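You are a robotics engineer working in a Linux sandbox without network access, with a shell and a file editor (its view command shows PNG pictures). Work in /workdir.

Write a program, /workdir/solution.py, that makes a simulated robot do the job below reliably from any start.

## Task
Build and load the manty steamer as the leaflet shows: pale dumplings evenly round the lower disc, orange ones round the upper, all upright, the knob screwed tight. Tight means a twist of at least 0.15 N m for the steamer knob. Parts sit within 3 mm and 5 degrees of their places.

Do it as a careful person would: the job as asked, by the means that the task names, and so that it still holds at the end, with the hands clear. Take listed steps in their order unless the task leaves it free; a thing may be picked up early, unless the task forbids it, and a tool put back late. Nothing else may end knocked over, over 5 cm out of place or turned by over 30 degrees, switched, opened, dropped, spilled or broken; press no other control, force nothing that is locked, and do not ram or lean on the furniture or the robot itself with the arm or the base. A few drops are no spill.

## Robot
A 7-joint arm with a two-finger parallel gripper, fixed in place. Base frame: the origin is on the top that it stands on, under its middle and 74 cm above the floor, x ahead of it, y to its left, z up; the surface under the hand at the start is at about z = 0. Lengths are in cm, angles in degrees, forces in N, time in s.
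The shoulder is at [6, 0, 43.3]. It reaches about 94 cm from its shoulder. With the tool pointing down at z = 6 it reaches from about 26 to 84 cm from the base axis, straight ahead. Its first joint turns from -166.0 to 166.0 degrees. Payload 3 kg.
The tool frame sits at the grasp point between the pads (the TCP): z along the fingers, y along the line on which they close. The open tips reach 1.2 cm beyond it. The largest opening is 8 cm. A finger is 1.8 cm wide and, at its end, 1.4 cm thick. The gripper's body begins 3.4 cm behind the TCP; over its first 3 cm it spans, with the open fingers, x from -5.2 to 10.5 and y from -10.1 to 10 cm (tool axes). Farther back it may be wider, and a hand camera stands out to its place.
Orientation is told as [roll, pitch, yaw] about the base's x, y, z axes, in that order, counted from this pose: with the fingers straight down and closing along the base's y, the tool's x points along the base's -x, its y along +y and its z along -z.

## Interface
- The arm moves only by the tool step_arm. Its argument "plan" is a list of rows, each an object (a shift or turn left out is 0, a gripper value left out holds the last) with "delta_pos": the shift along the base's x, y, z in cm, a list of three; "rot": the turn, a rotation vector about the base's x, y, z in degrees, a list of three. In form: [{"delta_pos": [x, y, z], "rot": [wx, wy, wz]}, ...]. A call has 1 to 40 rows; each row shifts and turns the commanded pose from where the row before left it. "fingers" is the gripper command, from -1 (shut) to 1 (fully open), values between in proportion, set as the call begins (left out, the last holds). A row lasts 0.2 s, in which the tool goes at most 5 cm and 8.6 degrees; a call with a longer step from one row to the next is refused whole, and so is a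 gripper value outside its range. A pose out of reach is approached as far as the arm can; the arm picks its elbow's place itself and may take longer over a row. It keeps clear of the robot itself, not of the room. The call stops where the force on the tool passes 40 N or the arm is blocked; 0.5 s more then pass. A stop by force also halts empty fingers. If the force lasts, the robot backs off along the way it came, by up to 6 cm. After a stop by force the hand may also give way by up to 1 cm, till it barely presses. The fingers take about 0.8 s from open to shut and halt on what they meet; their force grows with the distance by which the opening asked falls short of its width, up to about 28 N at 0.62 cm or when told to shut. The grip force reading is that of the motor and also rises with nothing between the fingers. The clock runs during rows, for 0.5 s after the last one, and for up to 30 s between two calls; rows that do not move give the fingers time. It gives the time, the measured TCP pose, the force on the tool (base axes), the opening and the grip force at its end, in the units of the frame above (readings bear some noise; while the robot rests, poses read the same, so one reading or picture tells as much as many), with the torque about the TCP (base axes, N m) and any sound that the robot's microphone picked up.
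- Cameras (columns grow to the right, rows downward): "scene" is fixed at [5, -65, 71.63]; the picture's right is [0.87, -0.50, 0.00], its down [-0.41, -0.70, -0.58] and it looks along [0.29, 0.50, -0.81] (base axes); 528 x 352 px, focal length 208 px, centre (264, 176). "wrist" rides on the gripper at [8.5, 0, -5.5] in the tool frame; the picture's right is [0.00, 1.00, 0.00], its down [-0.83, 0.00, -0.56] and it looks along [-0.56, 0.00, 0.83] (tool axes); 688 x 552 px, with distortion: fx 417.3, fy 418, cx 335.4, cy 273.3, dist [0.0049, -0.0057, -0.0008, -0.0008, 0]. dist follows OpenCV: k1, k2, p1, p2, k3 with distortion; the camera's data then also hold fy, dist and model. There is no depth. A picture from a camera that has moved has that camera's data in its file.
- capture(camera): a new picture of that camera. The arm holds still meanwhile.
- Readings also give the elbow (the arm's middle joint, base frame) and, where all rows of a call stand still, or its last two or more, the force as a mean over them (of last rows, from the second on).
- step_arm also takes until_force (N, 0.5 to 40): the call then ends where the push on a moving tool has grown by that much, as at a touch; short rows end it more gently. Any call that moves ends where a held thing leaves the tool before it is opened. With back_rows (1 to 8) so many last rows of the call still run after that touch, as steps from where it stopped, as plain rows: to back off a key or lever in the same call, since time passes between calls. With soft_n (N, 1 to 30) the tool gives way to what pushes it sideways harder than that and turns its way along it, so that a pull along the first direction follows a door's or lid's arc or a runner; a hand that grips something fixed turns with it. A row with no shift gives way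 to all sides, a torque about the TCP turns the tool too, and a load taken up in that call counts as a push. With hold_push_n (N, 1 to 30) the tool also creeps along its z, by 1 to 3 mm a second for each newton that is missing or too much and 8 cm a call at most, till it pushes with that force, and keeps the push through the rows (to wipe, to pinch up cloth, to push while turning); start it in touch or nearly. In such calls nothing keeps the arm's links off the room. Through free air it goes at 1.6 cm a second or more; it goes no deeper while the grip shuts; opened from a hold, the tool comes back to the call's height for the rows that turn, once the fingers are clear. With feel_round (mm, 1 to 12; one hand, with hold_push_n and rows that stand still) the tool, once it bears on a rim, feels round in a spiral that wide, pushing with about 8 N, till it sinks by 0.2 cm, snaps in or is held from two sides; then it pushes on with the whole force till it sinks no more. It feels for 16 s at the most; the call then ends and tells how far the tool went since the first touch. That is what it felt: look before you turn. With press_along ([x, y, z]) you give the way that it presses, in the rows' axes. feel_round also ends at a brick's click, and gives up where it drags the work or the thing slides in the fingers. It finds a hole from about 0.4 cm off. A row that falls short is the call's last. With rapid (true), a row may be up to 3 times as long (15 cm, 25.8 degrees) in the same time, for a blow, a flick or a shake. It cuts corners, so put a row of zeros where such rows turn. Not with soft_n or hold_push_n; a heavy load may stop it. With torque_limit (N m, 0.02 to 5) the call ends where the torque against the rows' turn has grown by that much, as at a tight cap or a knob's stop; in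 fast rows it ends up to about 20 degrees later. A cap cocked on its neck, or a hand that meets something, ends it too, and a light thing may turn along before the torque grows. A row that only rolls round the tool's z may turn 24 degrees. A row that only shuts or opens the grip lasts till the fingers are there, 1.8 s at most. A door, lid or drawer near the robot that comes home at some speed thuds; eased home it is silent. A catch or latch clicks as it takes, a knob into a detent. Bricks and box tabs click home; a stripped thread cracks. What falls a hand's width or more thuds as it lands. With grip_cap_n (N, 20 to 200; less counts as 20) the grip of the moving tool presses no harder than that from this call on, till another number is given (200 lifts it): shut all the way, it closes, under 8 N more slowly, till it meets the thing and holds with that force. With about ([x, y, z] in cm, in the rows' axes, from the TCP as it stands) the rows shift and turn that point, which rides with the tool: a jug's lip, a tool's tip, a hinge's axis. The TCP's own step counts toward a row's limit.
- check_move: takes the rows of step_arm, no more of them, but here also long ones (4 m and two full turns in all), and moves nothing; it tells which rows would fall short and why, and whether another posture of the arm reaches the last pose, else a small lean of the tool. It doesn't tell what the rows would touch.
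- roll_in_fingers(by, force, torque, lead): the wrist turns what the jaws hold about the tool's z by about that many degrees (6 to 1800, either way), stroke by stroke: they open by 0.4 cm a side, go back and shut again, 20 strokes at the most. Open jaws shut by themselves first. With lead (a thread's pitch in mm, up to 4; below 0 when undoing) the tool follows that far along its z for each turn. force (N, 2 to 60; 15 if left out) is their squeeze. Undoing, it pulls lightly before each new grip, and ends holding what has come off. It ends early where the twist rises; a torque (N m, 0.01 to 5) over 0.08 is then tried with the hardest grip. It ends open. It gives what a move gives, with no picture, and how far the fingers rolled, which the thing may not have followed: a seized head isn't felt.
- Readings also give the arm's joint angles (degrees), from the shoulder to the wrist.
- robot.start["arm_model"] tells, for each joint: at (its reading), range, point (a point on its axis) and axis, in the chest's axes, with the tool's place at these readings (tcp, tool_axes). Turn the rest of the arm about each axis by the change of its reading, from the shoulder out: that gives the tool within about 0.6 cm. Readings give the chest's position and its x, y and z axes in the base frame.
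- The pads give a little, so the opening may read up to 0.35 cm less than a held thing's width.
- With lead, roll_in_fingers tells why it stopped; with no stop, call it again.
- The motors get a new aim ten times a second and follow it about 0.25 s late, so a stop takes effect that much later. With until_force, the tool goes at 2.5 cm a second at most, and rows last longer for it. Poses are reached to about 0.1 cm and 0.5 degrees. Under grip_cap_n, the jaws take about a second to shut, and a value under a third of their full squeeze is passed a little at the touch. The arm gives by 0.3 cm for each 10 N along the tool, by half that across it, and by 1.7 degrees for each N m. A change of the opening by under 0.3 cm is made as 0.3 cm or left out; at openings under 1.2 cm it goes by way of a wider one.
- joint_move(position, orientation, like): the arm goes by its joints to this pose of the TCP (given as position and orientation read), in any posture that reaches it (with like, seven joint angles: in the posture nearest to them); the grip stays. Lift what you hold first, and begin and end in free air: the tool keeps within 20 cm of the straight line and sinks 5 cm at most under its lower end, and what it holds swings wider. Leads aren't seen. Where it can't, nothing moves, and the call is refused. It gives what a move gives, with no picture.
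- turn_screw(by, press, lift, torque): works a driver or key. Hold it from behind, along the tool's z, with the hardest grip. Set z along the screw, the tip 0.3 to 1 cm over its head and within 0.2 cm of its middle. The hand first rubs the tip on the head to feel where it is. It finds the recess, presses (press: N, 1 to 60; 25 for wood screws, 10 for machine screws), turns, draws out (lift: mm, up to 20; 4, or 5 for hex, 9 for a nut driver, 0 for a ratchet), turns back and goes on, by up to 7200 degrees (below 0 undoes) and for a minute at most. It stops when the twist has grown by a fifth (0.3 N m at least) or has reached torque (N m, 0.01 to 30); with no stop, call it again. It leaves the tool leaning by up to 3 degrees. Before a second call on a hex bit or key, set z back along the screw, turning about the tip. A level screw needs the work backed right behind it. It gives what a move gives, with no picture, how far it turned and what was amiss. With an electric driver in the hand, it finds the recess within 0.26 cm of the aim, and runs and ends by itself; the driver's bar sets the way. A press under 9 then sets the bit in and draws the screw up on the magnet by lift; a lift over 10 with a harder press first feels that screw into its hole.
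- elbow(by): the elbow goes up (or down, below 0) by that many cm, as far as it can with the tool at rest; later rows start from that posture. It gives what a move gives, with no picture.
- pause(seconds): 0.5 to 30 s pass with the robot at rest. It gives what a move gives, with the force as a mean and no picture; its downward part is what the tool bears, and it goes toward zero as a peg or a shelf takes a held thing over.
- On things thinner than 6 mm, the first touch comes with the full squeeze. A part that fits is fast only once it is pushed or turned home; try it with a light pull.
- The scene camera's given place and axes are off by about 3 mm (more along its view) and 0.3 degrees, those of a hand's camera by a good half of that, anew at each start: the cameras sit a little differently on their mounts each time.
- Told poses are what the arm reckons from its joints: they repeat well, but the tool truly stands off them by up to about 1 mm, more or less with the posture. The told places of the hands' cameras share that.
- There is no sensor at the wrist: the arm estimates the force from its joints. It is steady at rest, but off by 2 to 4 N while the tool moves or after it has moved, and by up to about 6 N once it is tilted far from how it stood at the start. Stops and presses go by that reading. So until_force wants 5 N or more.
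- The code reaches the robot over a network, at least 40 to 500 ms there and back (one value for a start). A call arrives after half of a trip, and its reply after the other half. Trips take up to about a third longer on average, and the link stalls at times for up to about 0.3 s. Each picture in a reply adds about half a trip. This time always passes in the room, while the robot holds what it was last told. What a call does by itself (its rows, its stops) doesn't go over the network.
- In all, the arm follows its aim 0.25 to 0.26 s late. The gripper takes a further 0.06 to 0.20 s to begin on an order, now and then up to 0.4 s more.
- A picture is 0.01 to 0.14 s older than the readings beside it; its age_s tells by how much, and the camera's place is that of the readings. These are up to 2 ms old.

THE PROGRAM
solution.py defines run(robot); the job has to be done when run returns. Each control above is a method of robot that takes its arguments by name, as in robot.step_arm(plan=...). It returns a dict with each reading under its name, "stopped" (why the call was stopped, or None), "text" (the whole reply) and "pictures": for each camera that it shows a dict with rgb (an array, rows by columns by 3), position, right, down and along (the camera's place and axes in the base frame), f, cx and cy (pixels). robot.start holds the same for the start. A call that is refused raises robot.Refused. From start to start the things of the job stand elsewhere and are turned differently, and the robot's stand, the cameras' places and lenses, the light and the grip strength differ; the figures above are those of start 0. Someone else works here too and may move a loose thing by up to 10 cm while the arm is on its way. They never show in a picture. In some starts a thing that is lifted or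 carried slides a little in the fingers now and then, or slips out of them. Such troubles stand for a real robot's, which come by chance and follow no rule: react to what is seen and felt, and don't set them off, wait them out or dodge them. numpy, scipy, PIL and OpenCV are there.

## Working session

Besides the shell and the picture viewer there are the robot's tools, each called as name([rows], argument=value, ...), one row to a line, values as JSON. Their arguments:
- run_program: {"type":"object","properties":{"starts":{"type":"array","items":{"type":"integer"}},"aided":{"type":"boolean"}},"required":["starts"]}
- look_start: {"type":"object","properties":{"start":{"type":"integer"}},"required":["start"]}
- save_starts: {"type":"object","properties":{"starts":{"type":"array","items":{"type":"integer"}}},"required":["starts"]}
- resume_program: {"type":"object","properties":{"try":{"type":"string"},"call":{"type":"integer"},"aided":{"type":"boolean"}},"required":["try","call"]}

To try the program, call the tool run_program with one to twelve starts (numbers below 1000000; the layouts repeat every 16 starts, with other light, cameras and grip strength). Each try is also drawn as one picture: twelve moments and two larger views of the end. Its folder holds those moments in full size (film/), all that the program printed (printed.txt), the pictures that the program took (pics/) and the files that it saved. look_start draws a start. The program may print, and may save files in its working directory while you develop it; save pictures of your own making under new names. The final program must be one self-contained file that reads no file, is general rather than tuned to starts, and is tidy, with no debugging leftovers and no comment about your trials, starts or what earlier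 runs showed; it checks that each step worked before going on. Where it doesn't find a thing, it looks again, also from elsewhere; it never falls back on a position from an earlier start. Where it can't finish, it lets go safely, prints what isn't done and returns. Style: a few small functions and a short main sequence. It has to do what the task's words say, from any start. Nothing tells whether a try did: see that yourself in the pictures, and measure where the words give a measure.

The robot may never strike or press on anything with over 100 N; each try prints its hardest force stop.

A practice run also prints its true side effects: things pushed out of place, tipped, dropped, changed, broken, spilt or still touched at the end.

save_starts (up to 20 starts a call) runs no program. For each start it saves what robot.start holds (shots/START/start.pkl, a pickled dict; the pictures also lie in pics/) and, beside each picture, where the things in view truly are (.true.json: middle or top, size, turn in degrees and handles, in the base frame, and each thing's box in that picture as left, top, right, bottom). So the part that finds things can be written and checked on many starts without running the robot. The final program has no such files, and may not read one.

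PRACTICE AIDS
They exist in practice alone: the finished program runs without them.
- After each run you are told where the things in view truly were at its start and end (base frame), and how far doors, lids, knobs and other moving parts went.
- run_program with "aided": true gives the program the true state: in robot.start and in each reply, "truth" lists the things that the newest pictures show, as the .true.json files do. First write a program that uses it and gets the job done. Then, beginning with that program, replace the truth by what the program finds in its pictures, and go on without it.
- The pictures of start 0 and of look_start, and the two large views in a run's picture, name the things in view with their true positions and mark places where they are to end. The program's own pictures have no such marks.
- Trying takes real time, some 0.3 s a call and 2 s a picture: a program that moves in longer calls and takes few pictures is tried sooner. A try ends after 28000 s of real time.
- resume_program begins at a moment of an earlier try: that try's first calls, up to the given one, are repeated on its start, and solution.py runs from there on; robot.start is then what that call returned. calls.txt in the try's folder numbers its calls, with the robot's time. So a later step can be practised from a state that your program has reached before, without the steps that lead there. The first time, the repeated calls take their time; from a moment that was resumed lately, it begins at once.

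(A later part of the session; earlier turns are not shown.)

```bash
cd /workdir && for s in 1 3 6 12; do echo == $s; grep -v '^$' runs/045_start$s/printed.txt | grep "STATE\|AFTER\|DROP\|SETB\|EXC\|found knob\|route\|NOT IN\|seen knob\| > " | cut -c1-190; done
```

```text
== 1
[25/12] found knob [0.92, 0.44, 0.24]
[40/16] found knob [(0.92, 48.6, -31.6, 0.0, 0.0, 0.0), (0.44, 55.0, -16.1, 1.2, 180, 0), (0.42, 39.6, 3.5, 0.4, 0.0, 0.0)]
[40/16] STATE 0.0 0.0 [ 48.62 -31.65   0.  ] truth ([48.7, -31.7, 1.9], 0)
[40/16] AFTER 0.0 [ 48.62 -31.65   0.  ] truth ([48.7, -31.7, 1.9], 0)
[43/16] route knob [ 48.62 -31.65   0.  ] [ 48. -41.   0.] t0 h90>82 l11 c0 0.0
[48/17]   seen knob 0.904 [ 48.69 -31.66   0.  ] err [-0.01  0.04  0.  ] [  0. -42.]
[61/17] DROP [ 48.01 -41.    13.4 ]
[62/17]       > step_arm None ['heard: thud'] 
[89/29] found knob [(0.9, 29.7, -44.5, 0.0, 0.0, 0.0), (0.44, 54.4, -16.6, 1.2, 0.0, 0.0)]
[89/29] STATE 0.0 0.0 [ 29.72 -44.53   0.  ] truth ([30.0, -44.7, 1.9], 180)
[89/29] AFTER 0.0 [ 29.72 -44.53   0.  ] truth ([30.0, -44.7, 1.9], 180)
[91/29] route knob [ 29.72 -44.53   0.  ] [ 43. -35.   0.] t0 h-112>-98 l11 c0 0.0
[96/30]   seen knob 0.465 [ 29.93 -44.32   0.  ] err [-0.07  0.38  0.  ] [ 180. -104.]
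[109/30] DROP [ 42.96 -34.97  12.66]
[137/42] found knob [(0.91, 40.4, -30.6, 0.0, 0.0, 0.0), (0.91, 40.4, -30.6, 0.0, 0.0, 0.0), (0.46, 54.5, -16.6, 1.2, 0.0, 0.0)]
[137/42] STATE 0.0 0.0 [ 40.39 -30.57   0.  ] truth ([40.6, -30.6, 1.9], 180)
[137/42] AFTER 0.0 [ 40.39 -30.57   0.  ] truth ([40.6, -30.6, 1.9], 180)
[139/42] route knob [ 40.39 -30.57   0.  ] [ 47. -38.   0.] t0 h0>0 l11 c0 0.0
[144/43]   seen knob 0.589 [ 40.18 -30.57   0.  ] err [-0.42  0.03  0.  ] [180. -89.]
[155/43]       > step_arm stopped in row 10: the held thing left the tool; the commanded pose is now the measured one [] [46.93, -37.96, 11.07]
[156/43] SETBACK stopped in row 10: the held thing left the tool; the commanded pose is now the measured one
[187/55] found knob [(0.88, 46.2, -38.3, 0.0, 0.0, 0.0), (0.88, 46.2, -38.3, 0.0, 0.0, 0.0), (0.45, 54.4, -16.5, 1.2, 0.0, 0.0)]
[187/55] STATE 0.0 0.0 [ 46.21 -38.28   0.  ] truth ([46.6, -38.5, 1.9], 180)
[187/55] AFTER 0.0 [ 46.21 -38.28   0.  ] truth ([46.6, -38.5, 1.9], 180)
[189/55] route knob [ 46.21 -38.28   0.  ] [ 40. -31.   0.] t0 h0>0 l11 c0 0.0
[194/56]   seen knob 0.562 [ 46.17 -38.52   0.  ] err [-0.43 -0.02  0.  ] [180. -79.]
[205/56] DROP [ 40.   -30.95   8.1 ]
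[233/68] found knob [(0.91, 44.4, -33.2, 0.0, 0.0, 0.0), (0.9, 44.4, -33.2, 0.0, 0.0, 0.0), (0.45, 55.0, -16.1, 1.2, 180, 0)]
[233/68] STATE 0.0 0.0 [ 44.38 -33.2    0.  ] truth ([44.7, -33.3, 1.9], 180)
[233/68] AFTER 0.0 [ 44.38 -33.2    0.  ] truth ([44.7, -33.3, 1.9], 180)
[235/68] route knob [ 44.38 -33.2    0.  ] [ 48. -41.   0.] t0 h-22>-22 l11 c0 0.0
[240/69]   seen knob 0.538 [ 44.34 -33.02   0.  ] err [-0.36  0.28  0.  ] [ 180. -117.]
[253/69] DROP [ 48.02 -41.02   7.33]
[281/81] found knob [(0.68, 53.2, -48.4, 0.0, 71, 120), (0.45, 9.4, 23.5, 0.0, 71, 225), (0.44, 55.0, -16.1, 1.2, 180, 0)]
[281/81] STATE 71 120 [ 53.17 -48.43   0.  ] truth ([53.2, -48.7, 1.7], 71)
[283/81] route knob [ 53.17 -48.43   0.  ] [ 43.   -35.     0.65] t-20>51 h-60>-45 l8 c18 0.8
[288/82]   seen knob 0.829 [ 53.03 -48.64   0.  ] err [-0.17  0.06  1.2 ] [  71. -152.]
[330/94] found knob [(0.93, 43.1, -34.8, 0.0, 0.0, 0.0), (0.44, 54.4, -16.6, 1.2, 0.0, 0.0)]
[330/94] AFTER 0.0 [ 43.13 -34.79   0.  ] truth ([43.3, -34.8, 1.9], 0)
[332/94] route knob [ 43.13 -34.79   0.  ] [ 48. -41.   0.] t0 h-8>-8 l11 c0 0.0
[337/95]   seen knob 0.877 [ 43.2  -34.84   0.  ] err [-0.1  -0.04  0.  ] [   0. -155.]
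[348/95] DROP [ 47.95 -41.04  13.07]
[349/95]       > step_arm None ['heard: thud'] 
[376/107] found knob [(0.69, 54.5, -34.0, 0.0, 90, 315), (0.68, 54.5, -34.0, 0.0, 90, 315), (0.68, 54.5, -34.0, 0.0, 90, 315)]
[376/107] STATE 90 315 [ 54.53 -33.97   0.  ] truth ([54.4, -33.7, 1.7], 71)
[376/107] no route knob [ 54.53 -33.97   0.  ] [ 43.   -35.     0.65]
[376/107] no route knob [ 54.53 -33.97   0.  ] [55.   -2.    0.65]
[376/107] no route knob [ 54.53 -33.97   0.  ] [ 63.   -30.     0.65]
[376/107] SETBACK the knob can't be set upright
[401/119] found knob [(0.71, 54.6, -33.8, 0.0, 90, 315), (0.7, 54.6, -33.8, 0.0, 90, 315), (0.7, 54.6, -33.7, 0.0, 90, 315)]
[401/119] STATE 90 315 [ 54.64 -33.75   0.  ] truth ([54.4, -33.7, 1.7], 71)
[401/119] no route knob [ 54.64 -33.75   0.  ] [ 43.   -35.     0.65]
[401/119] no route knob [ 54.64 -33.75   0.  ] [55.   -2.    0.65]
[401/119] no route knob [ 54.64 -33.75   0.  ] [ 63.   -30.     0.65]
[401/119] SETBACK the knob can't be set upright
[426/131] found knob [(0.71, 54.6, -33.7, 0.0, 90, 315), (0.71, 54.6, -33.7, 0.0, 90, 315), (0.71, 54.6, -33.7, 0.0, 90, 315)]
[426/131] STATE 90 315 [ 54.64 -33.72   0.  ] truth ([54.4, -33.7, 1.7], 71)
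[426/131] no route knob [ 54.64 -33.72   0.  ] [ 43.   -35.     0.65]
[426/131] no route knob [ 54.64 -33.72   0.  ] [55.   -2.    0.65]
[426/131] no route knob [ 54.64 -33.72   0.  ] [ 63.   -30.     0.65]
[426/131] SETBACK the knob can't be set upright
[451/143] found knob [(0.72, 54.6, -33.8, 0.0, 90, 315), (0.72, 54.6, -33.7, 0.0, 90, 315), (0.72, 54.6, -33.8, 0.0, 90, 315)]
[451/143] STATE 90 315 [ 54.62 -33.75   0.  ] truth ([54.4, -33.7, 1.7], 71)
[451/143] no route knob [ 54.62 -33.75   0.  ] [ 43.   -35.     0.65]
[451/143] no route knob [ 54.62 -33.75   0.  ] [55.   -2.    0.65]
[451/143] no route knob [ 54.62 -33.75   0.  ] [ 63.   -30.     0.65]
[451/143] SETBACK the knob can't be set upright
[476/155] found knob [(0.72, 54.6, -33.9, 0.0, 90, 315), (0.72, 54.6, -33.9, 0.0, 90, 315), (0.72, 54.6, -33.9, 0.0, 90, 315)]
[476/155] STATE 90 315 [ 54.57 -33.92   0.  ] truth ([54.4, -33.7, 1.7], 71)
[476/155] no route knob [ 54.57 -33.92   0.  ] [ 43.   -35.     0.65]
[476/155] no route knob [ 54.57 -33.92   0.  ] [55.   -2.    0.65]
[476/155] no route knob [ 54.57 -33.92   0.  ] [ 63.   -30.     0.65]
[476/155] SETBACK the knob can't be set upright
[501/167] found knob [(0.7, 54.6, -33.9, 0.0, 90, 315), (0.7, 54.6, -33.9, 0.0, 90, 315), (0.7, 54.6, -33.9, 0.0, 90, 315)]
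[501/167] STATE 90 315 [ 54.58 -33.93   0.  ] truth ([54.4, -33.7, 1.7], 71)
[501/167] no route knob [ 54.58 -33.93   0.  ] [ 43.   -35.     0.65]
[501/167] no route knob [ 54.58 -33.93   0.  ] [55.   -2.    0.65]
[501/167] no route knob [ 54.58 -33.93   0.  ] [ 63.   -30.     0.65]
[501/167] SETBACK the knob can't be set upright
[526/179] found knob [(0.7, 54.6, -34.0, 0.0, 90, 315), (0.7, 54.6, -34.0, 0.0, 90, 315), (0.7, 54.6, -34.0, 0.0, 90, 315)]
[526/179] STATE 90 315 [ 54.56 -33.98   0.  ] truth ([54.4, -33.7, 1.7], 71)
[526/179] no route knob [ 54.56 -33.98   0.  ] [ 43.   -35.     0.65]
[526/179] no route knob [ 54.56 -33.98   0.  ] [55.   -2.    0.65]
[526/179] no route knob [ 54.56 -33.98   0.  ] [ 63.   -30.     0.65]
[526/179] SETBACK the knob can't be set upright
== 3
[25/12] found knob [0.92, 0.92, 0.5]
[40/16] found knob [(0.92, 58.3, 8.4, 0.0, 0.0, 0.0)]
[40/16] STATE 0.0 0.0 [58.28  8.36  0.  ] truth ([58.1, 8.3, 1.9], 0)
[40/16] AFTER 0.0 [58.28  8.36  0.  ] truth ([58.1, 8.3, 1.9], 0)
[43/16] route knob [58.28  8.36  0.  ] [41. 37.  0.] t0 h22>60 l16 c1 0.0
[48/17]   seen knob 0.918 [58.13  8.29  0.  ] err [ 0.03 -0.01  0.  ] [ 0. -9.]
[61/17] DROP [41.   36.99 14.25]
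[62/17]       > step_arm None ['heard: thud'] 
[89/29] found knob [(0.86, 63.1, 36.7, 0.0, 71, 195), (0.86, 63.1, 36.7, 0.0, 71, 195)]
[89/29] STATE 71 195 [63.11 36.66  0.  ] truth ([63.3, 36.6, 1.7], 71)
[91/29] route knob [63.11 36.66  0.  ] [42.   37.    0.65] t-20>51 h15>-98 l8 c26 0.0
[96/30]   seen knob 0.894 [63.13 36.51  0.  ] err [-0.17 -0.09  1.2 ] [  71. -106.]
[142/42] found knob [(0.92, 42.3, 36.9, 0.0, 0.0, 0.0), (0.41, 54.0, 23.6, 1.2, 0.0, 0.0), (0.38, 10.4, 23.3, 0.0, 0.0, 0.0)]
[142/42] AFTER 0.0 [42.32 36.87  0.  ] truth ([42.4, 36.8, 1.9], 0)
[144/42] route knob [42.32 36.87  0.  ] [53.  8.  0.] t0 h105>68 l16 c1 0.0
[149/43]   seen knob 0.924 [42.37 36.83  0.  ] err [-0.03  0.03  0.  ] [  0. 109.]
[162/43] DROP [53.03  7.98 15.93]
[163/43]       > step_arm None ['heard: thud'] 
[190/55] found knob [(0.68, 41.6, 6.2, 1.2, 90, 195)]
[190/55] STATE 90 195 [41.65  6.18  1.2 ] truth ([42.2, 6.5, 1.9], 90)
[190/55] no route knob [41.65  6.18  1.2 ] [42.   37.    0.65]
[190/55] no route knob [41.65  6.18  1.2 ] [53.    8.    0.65]
[190/55] no route knob [41.65  6.18  1.2 ] [38.   23.    0.65]
[190/55] SETBACK the knob can't be set upright
[215/67] found knob [(0.67, 41.7, 6.2, 1.2, 71, 195)]
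[215/67] STATE 71 195 [41.7   6.16  1.2 ] truth ([42.2, 6.5, 1.9], 90)
[215/67] no route knob [41.7   6.16  1.2 ] [41.   37.    0.65]
[215/67] no route knob [41.7   6.16  1.2 ] [53.    8.    0.65]
[215/67] no route knob [41.7   6.16  1.2 ] [38.   23.    0.65]
[215/67] SETBACK the knob can't be set upright
[240/79] found knob [(0.68, 41.7, 6.5, 1.2, 90, 195), (0.68, 41.7, 6.5, 1.2, 90, 195), (0.41, 54.0, 23.6, 1.2, 0.0, 0.0)]
[240/79] STATE 90 195 [41.69  6.51  1.2 ] truth ([42.2, 6.5, 1.9], 90)
[240/79] no route knob [41.69  6.51  1.2 ] [41.   37.    0.65]
[240/79] no route knob [41.69  6.51  1.2 ] [53.    8.    0.65]
[240/79] no route knob [41.69  6.51  1.2 ] [38.   23.    0.65]
[240/79] SETBACK the knob can't be set upright
[265/91] found knob [(0.7, 41.7, 6.1, 1.2, 90, 195)]
[265/91] STATE 90 195 [41.7   6.14  1.2 ] truth ([42.2, 6.5, 1.9], 90)
[265/91] no route knob [41.7   6.14  1.2 ] [41.   37.    0.65]
[265/91] no route knob [41.7   6.14  1.2 ] [53.    8.    0.65]
[265/91] no route knob [41.7   6.14  1.2 ] [38.   23.    0.65]
[265/91] SETBACK the knob can't be set upright
[290/103] found knob [(0.69, 41.7, 6.5, 1.2, 90, 195), (0.67, 41.7, 6.1, 1.2, 90, 195), (0.41, 54.0, 23.6, 1.2, 0.0, 0.0)]
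[290/103] STATE 90 195 [41.71  6.52  1.2 ] truth ([42.2, 6.5, 1.9], 90)
[290/103] no route knob [41.71  6.52  1.2 ] [41.   37.    0.65]
[290/103] no route knob [41.71  6.52  1.2 ] [53.    8.    0.65]
[290/103] no route knob [41.71  6.52  1.2 ] [38.   23.    0.65]
[290/103] SETBACK the knob can't be set upright
[315/115] found knob [(0.67, 41.7, 6.5, 1.2, 90, 195)]
[315/115] STATE 90 195 [41.71  6.53  1.2 ] truth ([42.2, 6.5, 1.9], 90)
[315/115] no route knob [41.71  6.53  1.2 ] [41.   37.    0.65]
[315/115] no route knob [41.71  6.53  1.2 ] [53.    8.    0.65]
[315/115] no route knob [41.71  6.53  1.2 ] [38.   23.    0.65]
[315/115] SETBACK the knob can't be set upright
[340/127] found knob [(0.68, 41.6, 6.1, 1.2, 90, 195)]
[340/127] STATE 90 195 [41.63  6.14  1.2 ] truth ([42.2, 6.5, 1.9], 90)
[340/127] no route knob [41.63  6.14  1.2 ] [41.   37.    0.65]
[340/127] no route knob [41.63  6.14  1.2 ] [53.    8.    0.65]
[340/127] no route knob [41.63  6.14  1.2 ] [38.   23.    0.65]
[340/127] SETBACK the knob can't be set upright
[365/139] found knob [(0.68, 41.7, 6.2, 1.2, 90, 195), (0.68, 41.7, 6.5, 1.2, 90, 195), (0.66, 59.5, 51.5, 1.2, 71, 180)]
[365/139] STATE 90 195 [41.68  6.15  1.2 ] truth ([42.2, 6.5, 1.9], 90)
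[365/139] no route knob [41.68  6.15  1.2 ] [42.   37.    0.65]
[365/139] no route knob [41.68  6.15  1.2 ] [53.    8.    0.65]
[365/139] no route knob [41.68  6.15  1.2 ] [38.   23.    0.65]
[365/139] SETBACK the knob can't be set upright
== 6
[25/12] found knob [0.93, 0.45, 0.31, 0.29]
[40/16] found knob [(0.93, 47.9, -36.0, 0.0, 0.0, 0.0), (0.45, 55.8, -19.3, 1.2, 0.0, 0.0), (0.3, -2.8, 31.7, 1.2, 0.0, 0.0)]
[40/16] STATE 0.0 0.0 [ 47.85 -35.99   0.  ] truth ([47.9, -36.2, 1.9], 0)
[40/16] AFTER 0.0 [ 47.85 -35.99   0.  ] truth ([47.9, -36.2, 1.9], 0)
[43/16] route knob [ 47.85 -35.99   0.  ] [ 40. -35.   0.] t0 h105>98 l11 c0 0.0
[48/17]   seen knob 0.922 [ 47.77 -36.18   0.  ] err [-0.13  0.02  0.  ] [  0. -64.]
[61/17] DROP [ 39.99 -35.03   9.36]
[89/29] found knob [(0.94, 39.9, -34.8, 0.0, 0.0, 0.0), (0.46, 55.8, -19.3, 1.2, 0.0, 0.0), (0.32, 3.3, 26.3, 1.2, 0.0, 0.0)]
[89/29] STATE 0.0 0.0 [ 39.87 -34.81   0.  ] truth ([40.0, -34.9, 1.9], 0)
[89/29] AFTER 0.0 [ 39.87 -34.81   0.  ] truth ([40.0, -34.9, 1.9], 0)
[91/29] route knob [ 39.87 -34.81   0.  ] [ 48. -42.   0.] t0 h8>8 l11 c0 0.0
[96/30]   seen knob 0.922 [ 39.84 -34.89   0.  ] err [-0.16  0.01  0.  ] [  0. -51.]
[109/30] DROP [ 47.97 -42.04  15.89]
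[110/30]       > step_arm None ['heard: thud'] 
[137/42] found knob [(0.78, 33.4, -44.9, 0.0, 90, 15), (0.44, 55.8, -19.2, 1.2, 0.0, 0.0), (0.29, 3.4, 26.3, 1.2, 0.0, 0.0)]
[137/42] STATE 90 15 [ 33.45 -44.92   0.  ] truth ([33.1, -45.1, 1.9], 90)
[139/42] route knob [ 33.45 -44.92   0.  ] [ 41.   -35.     0.65] t-20>51 h-165>30 l8 c16 0.0
[144/43]   seen knob 0.824 [ 33.04 -45.08   0.  ] err [-0.06  0.02  0.5 ] [ 90. -75.]
[189/55] found knob [(0.92, 42.2, -34.5, 0.0, 0.0, 0.0), (0.47, 55.8, -19.3, 1.2, 0.0, 0.0), (0.36, 25.1, 50.4, 1.2, 90, 90)]
[189/55] AFTER 0.0 [ 42.19 -34.5    0.  ] truth ([42.2, -34.6, 1.9], 0)
[191/55] route knob [ 42.19 -34.5    0.  ] [ 48. -42.   0.] t0 h45>45 l11 c0 0.0
[196/56]   seen knob 0.932 [ 42.16 -34.63   0.  ] err [-0.04 -0.03  0.  ] [  0. 137.]
[207/56] DROP [ 47.96 -42.04  16.94]
[208/56]       > step_arm None ['heard: thud'] 
[235/68] found knob [(0.66, 40.3, -31.1, 1.2, 71, 165), (0.66, 40.3, -31.1, 1.2, 71, 165), (0.48, 55.8, -19.3, 1.2, 0.0, 0.0)]
[235/68] STATE 71 165 [ 40.28 -31.11   1.2 ] truth ([40.5, -31.7, 1.7], 71)
[235/68] no route knob [ 40.28 -31.11   1.2 ] [ 44.   -39.     0.65]
[235/68] no route knob [ 40.28 -31.11   1.2 ] [ 41.   -17.     0.65]
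[235/68] no route knob [ 40.28 -31.11   1.2 ] [ 55.   -34.     0.65]
[235/68] SETBACK the knob can't be set upright
[260/80] found knob [(0.66, 39.9, -30.9, 1.2, 71, 150), (0.66, 39.9, -30.9, 1.2, 71, 150), (0.45, 10.7, 22.9, 0.0, 0.0, 0.0)]
[260/80] STATE 71 150 [ 39.91 -30.91   1.2 ] truth ([40.5, -31.7, 1.7], 71)
[262/80] route knob [ 39.91 -30.91   1.2 ] [ 44.   -39.     0.65] t-20>51 h-38>75 l8 c46 0.8
[267/81]   seen knob 0.429 [ 39.47 -30.58   1.2 ] err [-1.03  1.12  2.4 ] [  71. -127.]
[267/81] SETBACK the knob is not where it was
[295/93] found knob [(0.67, 39.9, -30.9, 1.2, 71, 150), (0.66, 39.9, -30.9, 1.2, 71, 150), (0.47, 55.7, -19.3, 1.2, 0.0, 0.0)]
[295/93] STATE 71 150 [ 39.89 -30.91   1.2 ] truth ([40.5, -31.7, 1.7], 71)
[297/93] route knob [ 39.89 -30.91   1.2 ] [ 44.   -39.     0.65] t-20>51 h-38>90 l8 c44 0.8
[302/94]   seen knob 0.407 [ 39.45 -30.65   1.2 ] err [-1.05  1.05  2.4 ] [  71. -127.]
[302/94] SETBACK the knob is not where it was
[330/106] found knob [(0.65, 40.0, -31.3, 1.2, 71, 150), (0.65, 40.0, -31.3, 1.2, 71, 150), (0.46, 55.8, -19.3, 1.2, 0.0, 0.0)]
[330/106] STATE 71 150 [ 40.02 -31.3    1.2 ] truth ([40.5, -31.7, 1.7], 71)
[330/106] no route knob [ 40.02 -31.3    1.2 ] [ 44.   -39.     0.65]
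[330/106] no route knob [ 40.02 -31.3    1.2 ] [ 41.   -17.     0.65]
[330/106] no route knob [ 40.02 -31.3    1.2 ] [ 55.   -34.     0.65]
[330/106] SETBACK the knob can't be set upright
[355/118] found knob [(0.65, 40.2, -31.1, 1.2, 71, 165), (0.65, 40.2, -31.1, 1.2, 71, 165), (0.47, 55.9, -19.3, 1.2, 0.0, 0.0)]
[355/118] STATE 71 165 [ 40.22 -31.13   1.2 ] truth ([40.5, -31.7, 1.7], 71)
[355/118] no route knob [ 40.22 -31.13   1.2 ] [ 44.   -39.     0.65]
[355/118] no route knob [ 40.22 -31.13   1.2 ] [54.   -5.    0.65]
[355/118] no route knob [ 40.22 -31.13   1.2 ] [ 41.   -17.     0.65]
[355/118] SETBACK the knob can't be set upright
[380/130] found knob [(0.67, 39.8, -30.8, 1.2, 90, 180), (0.66, 39.8, -30.8, 1.2, 90, 180), (0.45, 55.9, -19.2, 1.2, 0.0, 0.0)]
[380/130] STATE 90 180 [ 39.85 -30.82   1.2 ] truth ([40.5, -31.7, 1.7], 71)
[382/130] route knob [ 39.85 -30.82   1.2 ] [ 44.   -39.     0.65] t-28>44 h0>-135 l8 c32 0.8
[387/131]   seen knob 0.386 [ 39.58 -31.2    1.2 ] err [-0.92  0.5   2.4 ] [  71. -127.]
[387/131] SETBACK the knob is not where it was
[415/143] found knob [(0.67, 40.1, -31.3, 0.0, 71, 150), (0.67, 40.3, -30.9, 1.2, 90, 180), (0.67, 40.3, -30.9, 1.2, 90, 180)]
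[415/143] STATE 71 150 [ 40.06 -31.29   0.  ] truth ([40.5, -31.7, 1.7], 71)
[415/143] no route knob [ 40.06 -31.29   0.  ] [ 44.   -39.     0.65]
[415/143] no route knob [ 40.06 -31.29   0.  ] [54.   -5.    0.65]
[415/143] no route knob [ 40.06 -31.29   0.  ] [ 41.   -17.     0.65]
[415/143] SETBACK the knob can't be set upright
[440/155] found knob [(0.67, 40.3, -31.0, 1.2, 71, 165), (0.67, 40.3, -31.0, 1.2, 71, 165), (0.45, 55.8, -19.2, 1.2, 0.0, 0.0)]
[440/155] STATE 71 165 [ 40.27 -31.04   1.2 ] truth ([40.5, -31.7, 1.7], 71)
[440/155] no route knob [ 40.27 -31.04   1.2 ] [ 44.   -39.     0.65]
[440/155] no route knob [ 40.27 -31.04   1.2 ] [54.   -5.    0.65]
[440/155] no route knob [ 40.27 -31.04   1.2 ] [ 41.   -17.     0.65]
[440/155] SETBACK the knob can't be set upright
== 12
[24/12] found knob [0.91, 0.44, 0.42, 0.41]
[39/16] found knob [(0.91, 50.4, -34.3, 0.0, 0.0, 0.0), (0.91, 50.4, -34.3, 0.0, 0.0, 0.0), (0.43, 54.8, -17.9, 1.2, 0.0, 0.0)]
[39/16] STATE 0.0 0.0 [ 50.43 -34.34   0.  ] truth ([50.5, -34.3, 1.9], 0)
[39/16] AFTER 0.0 [ 50.43 -34.34   0.  ] truth ([50.5, -34.3, 1.9], 0)
[42/16] route knob [ 50.43 -34.34   0.  ] [ 41. -36.   0.] t0 h105>98 l11 c0 0.0
[47/17]   seen knob 0.902 [ 50.54 -34.31   0.  ] err [ 0.04 -0.01  0.  ] [  0. -29.]
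[60/17] DROP [ 41.06 -36.03  14.09]
[61/17]       > step_arm None ['heard: thud'] 
[88/29] found knob [(0.69, 32.8, -43.8, 0.0, 71, 210), (0.69, 32.9, -43.8, 0.0, 71, 210), (0.47, 55.3, -17.6, 1.2, 180, 0)]
[88/29] STATE 71 210 [ 32.85 -43.85   0.  ] truth ([33.1, -43.7, 1.9], 90)
[90/29] route knob [ 32.85 -43.85   0.  ] [ 43.   -36.     0.65] t-28>44 h38>-68 l8 c16 0.0
[95/30]   seen knob 0.887 [ 33.02 -43.83   0.  ] err [-0.08 -0.13  0.2 ] [ 90. -53.]
[141/42] found knob [(0.93, 43.2, -37.0, 0.0, 0.0, 0.0), (0.93, 43.2, -37.0, 0.0, 0.0, 0.0), (0.46, 54.8, -18.0, 1.2, 0.0, 0.0)]
[141/42] AFTER 0.0 [ 43.2 -37.    0. ] truth ([43.4, -36.9, 1.9], 0)
[143/42] route knob [ 43.2 -37.    0. ] [ 43. -28.   0.] t0 h-83>-75 l11 c0 0.0
[148/43]   seen knob 0.916 [ 43.36 -36.9    0.  ] err [-0.04  0.    0.  ] [   0. -152.]
[161/43] DROP [ 42.99 -28.01  15.96]
[162/43]       > step_arm None ['heard: thud'] 
[189/55] found knob [(0.64, 43.4, -5.0, 0.4, 71, 255), (0.63, 43.4, -4.9, 0.4, 71, 255), (0.48, 55.4, -17.5, 1.2, 180, 0)]
[189/55] STATE 71 255 [43.36 -4.95  0.35] truth ([43.6, -4.7, 2.6], 160)
[191/55] route knob [43.36 -4.95  0.35] [ 43.   -36.     0.65] t-28>44 h68>-67 l8 c23 0.0
[196/56]   seen knob 0.373 [44.78 -4.15  0.35] err [1.18 0.55 0.45] [160. 142.]
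[196/56] SETBACK the knob is not where it was
[224/68] found knob [(0.63, 43.1, -4.4, 0.4, 0.0, 0.0), (0.46, 54.8, -18.0, 1.2, 0.0, 0.0), (0.45, 76.0, -30.9, 0.4, 71, 255)]
[224/68] STATE 0.0 0.0 [43.1  -4.42  0.35] truth ([43.6, -4.7, 2.6], 160)
[224/68] AFTER 0.0 [43.1  -4.42  0.35] truth ([43.6, -4.7, 2.6], 160)
[226/68] route knob [43.1  -4.42  0.35] [ 43. -36.   0.] t0 h-15>-52 l11 c4 0.0
[231/69]   seen knob 0.494 [43.39 -4.48  0.35] err [-0.21  0.22  0.45] [160. 142.]
[244/69] DROP [ 43.03 -36.08  16.67]
[245/69]       > step_arm None ['heard: thud'] 
[272/81] found knob [(0.8, 37.9, -33.6, 0.0, 0.0, 0.0), (0.8, 38.2, -33.3, 0.0, 0.0, 0.0), (0.8, 38.2, -33.3, 0.0, 0.0, 0.0)]
[272/81] STATE 0.0 0.0 [ 37.88 -33.57   0.  ] truth ([38.5, -33.5, 1.9], 180)
[272/81] AFTER 0.0 [ 37.88 -33.57   0.  ] truth ([38.5, -33.5, 1.9], 180)
[274/81] route knob [ 37.88 -33.57   0.  ] [ 46. -40.   0.] t0 h-8>-8 l11 c0 0.0
[279/82]   seen knob 0.521 [ 38.14 -33.48   0.  ] err [-0.36  0.02  0.  ] [180.  97.]
[292/82] DROP [ 46.04 -39.97   9.2 ]
[320/94] found knob [(0.76, 44.2, -47.9, 0.0, 71, 105), (0.45, 54.8, -17.9, 1.2, 0.0, 0.0)]
[320/94] STATE 71 105 [ 44.25 -47.92   0.  ] truth ([44.3, -48.1, 1.8], 74)
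[322/94] route knob [ 44.25 -47.92   0.  ] [ 43.   -36.     0.65] t-28>44 h-67>-67 l8 c7 0.0
[327/95]   seen knob 0.888 [ 44.35 -47.95   0.  ] err [0.05 0.15 0.6 ] [  74. -165.]
[329/95]       > step_arm stopped in row 8: the force on the tool changed by as much as was asked; the commanded pose now lies on the row's line, as far along as the tool got [] 
[329/95] SETBACK stopped in row 8: the force on the tool changed by as much as was asked; the commanded pose now lies on the row's line, as far along as the tool got
[357/107] found knob [(0.81, 44.2, -47.9, 0.0, 90, 105), (0.8, 44.2, -47.9, 0.0, 90, 105), (0.48, 54.7, -18.1, 1.2, 0.0, 0.0)]
[357/107] STATE 90 105 [ 44.17 -47.88   0.  ] truth ([44.3, -48.1, 1.8], 74)
[359/107] route knob [ 44.17 -47.88   0.  ] [ 43.   -36.     0.65] t-28>44 h-67>-67 l8 c7 0.0
[364/108]   seen knob 0.88 [ 44.44 -48.01   0.  ] err [0.14 0.09 0.6 ] [  74. -165.]
[372/108] SETBACK the arm fell short
[404/120] found knob [(0.79, 44.5, -48.1, 0.0, 71, 105), (0.41, 54.8, -17.9, 1.2, 0.0, 0.0), (0.38, 76.8, -30.0, 0.4, 71, 300)]
[404/120] STATE 71 105 [ 44.5  -48.05   0.  ] truth ([44.7, -48.2, 1.7], 74)
[406/120] route knob [ 44.5  -48.05   0.  ] [ 43.   -36.     0.65] t-28>44 h-67>-67 l8 c7 0.0
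[411/121]   seen knob 0.867 [ 44.69 -47.92   0.  ] err [-0.01  0.28  0.9 ] [  74. -164.]
[455/133] found knob [(0.93, 42.4, -36.4, 0.0, 0.0, 0.0), (0.43, 54.7, -17.9, 1.2, 0.0, 0.0), (0.42, 10.1, 23.3, 0.0, 0.0, 0.0)]
[455/133] AFTER 0.0 [ 42.42 -36.43   0.  ] truth ([42.6, -36.4, 1.9], 0)
[457/133] route knob [ 42.42 -36.43   0.  ] [ 43. -27.   0.] t0 h-75>-68 l11 c0 0.0
[462/134]   seen knob 0.905 [ 42.58 -36.36   0.  ] err [-0.02  0.04  0.  ] [   0. -150.]
[475/134] DROP [ 42.99 -26.95  10.14]
[503/146] found knob [(0.88, 57.8, -34.4, 0.0, 0.0, 0.0), (0.88, 57.8, -34.4, 0.0, 0.0, 0.0), (0.88, 57.8, -34.4, 0.0, 0.0, 0.0)]
[503/146] STATE 0.0 0.0 [ 57.79 -34.37   0.  ] truth ([58.3, -34.4, 1.9], 180)
[503/146] AFTER ([58.3, -34.4, 1.9], 180)
```

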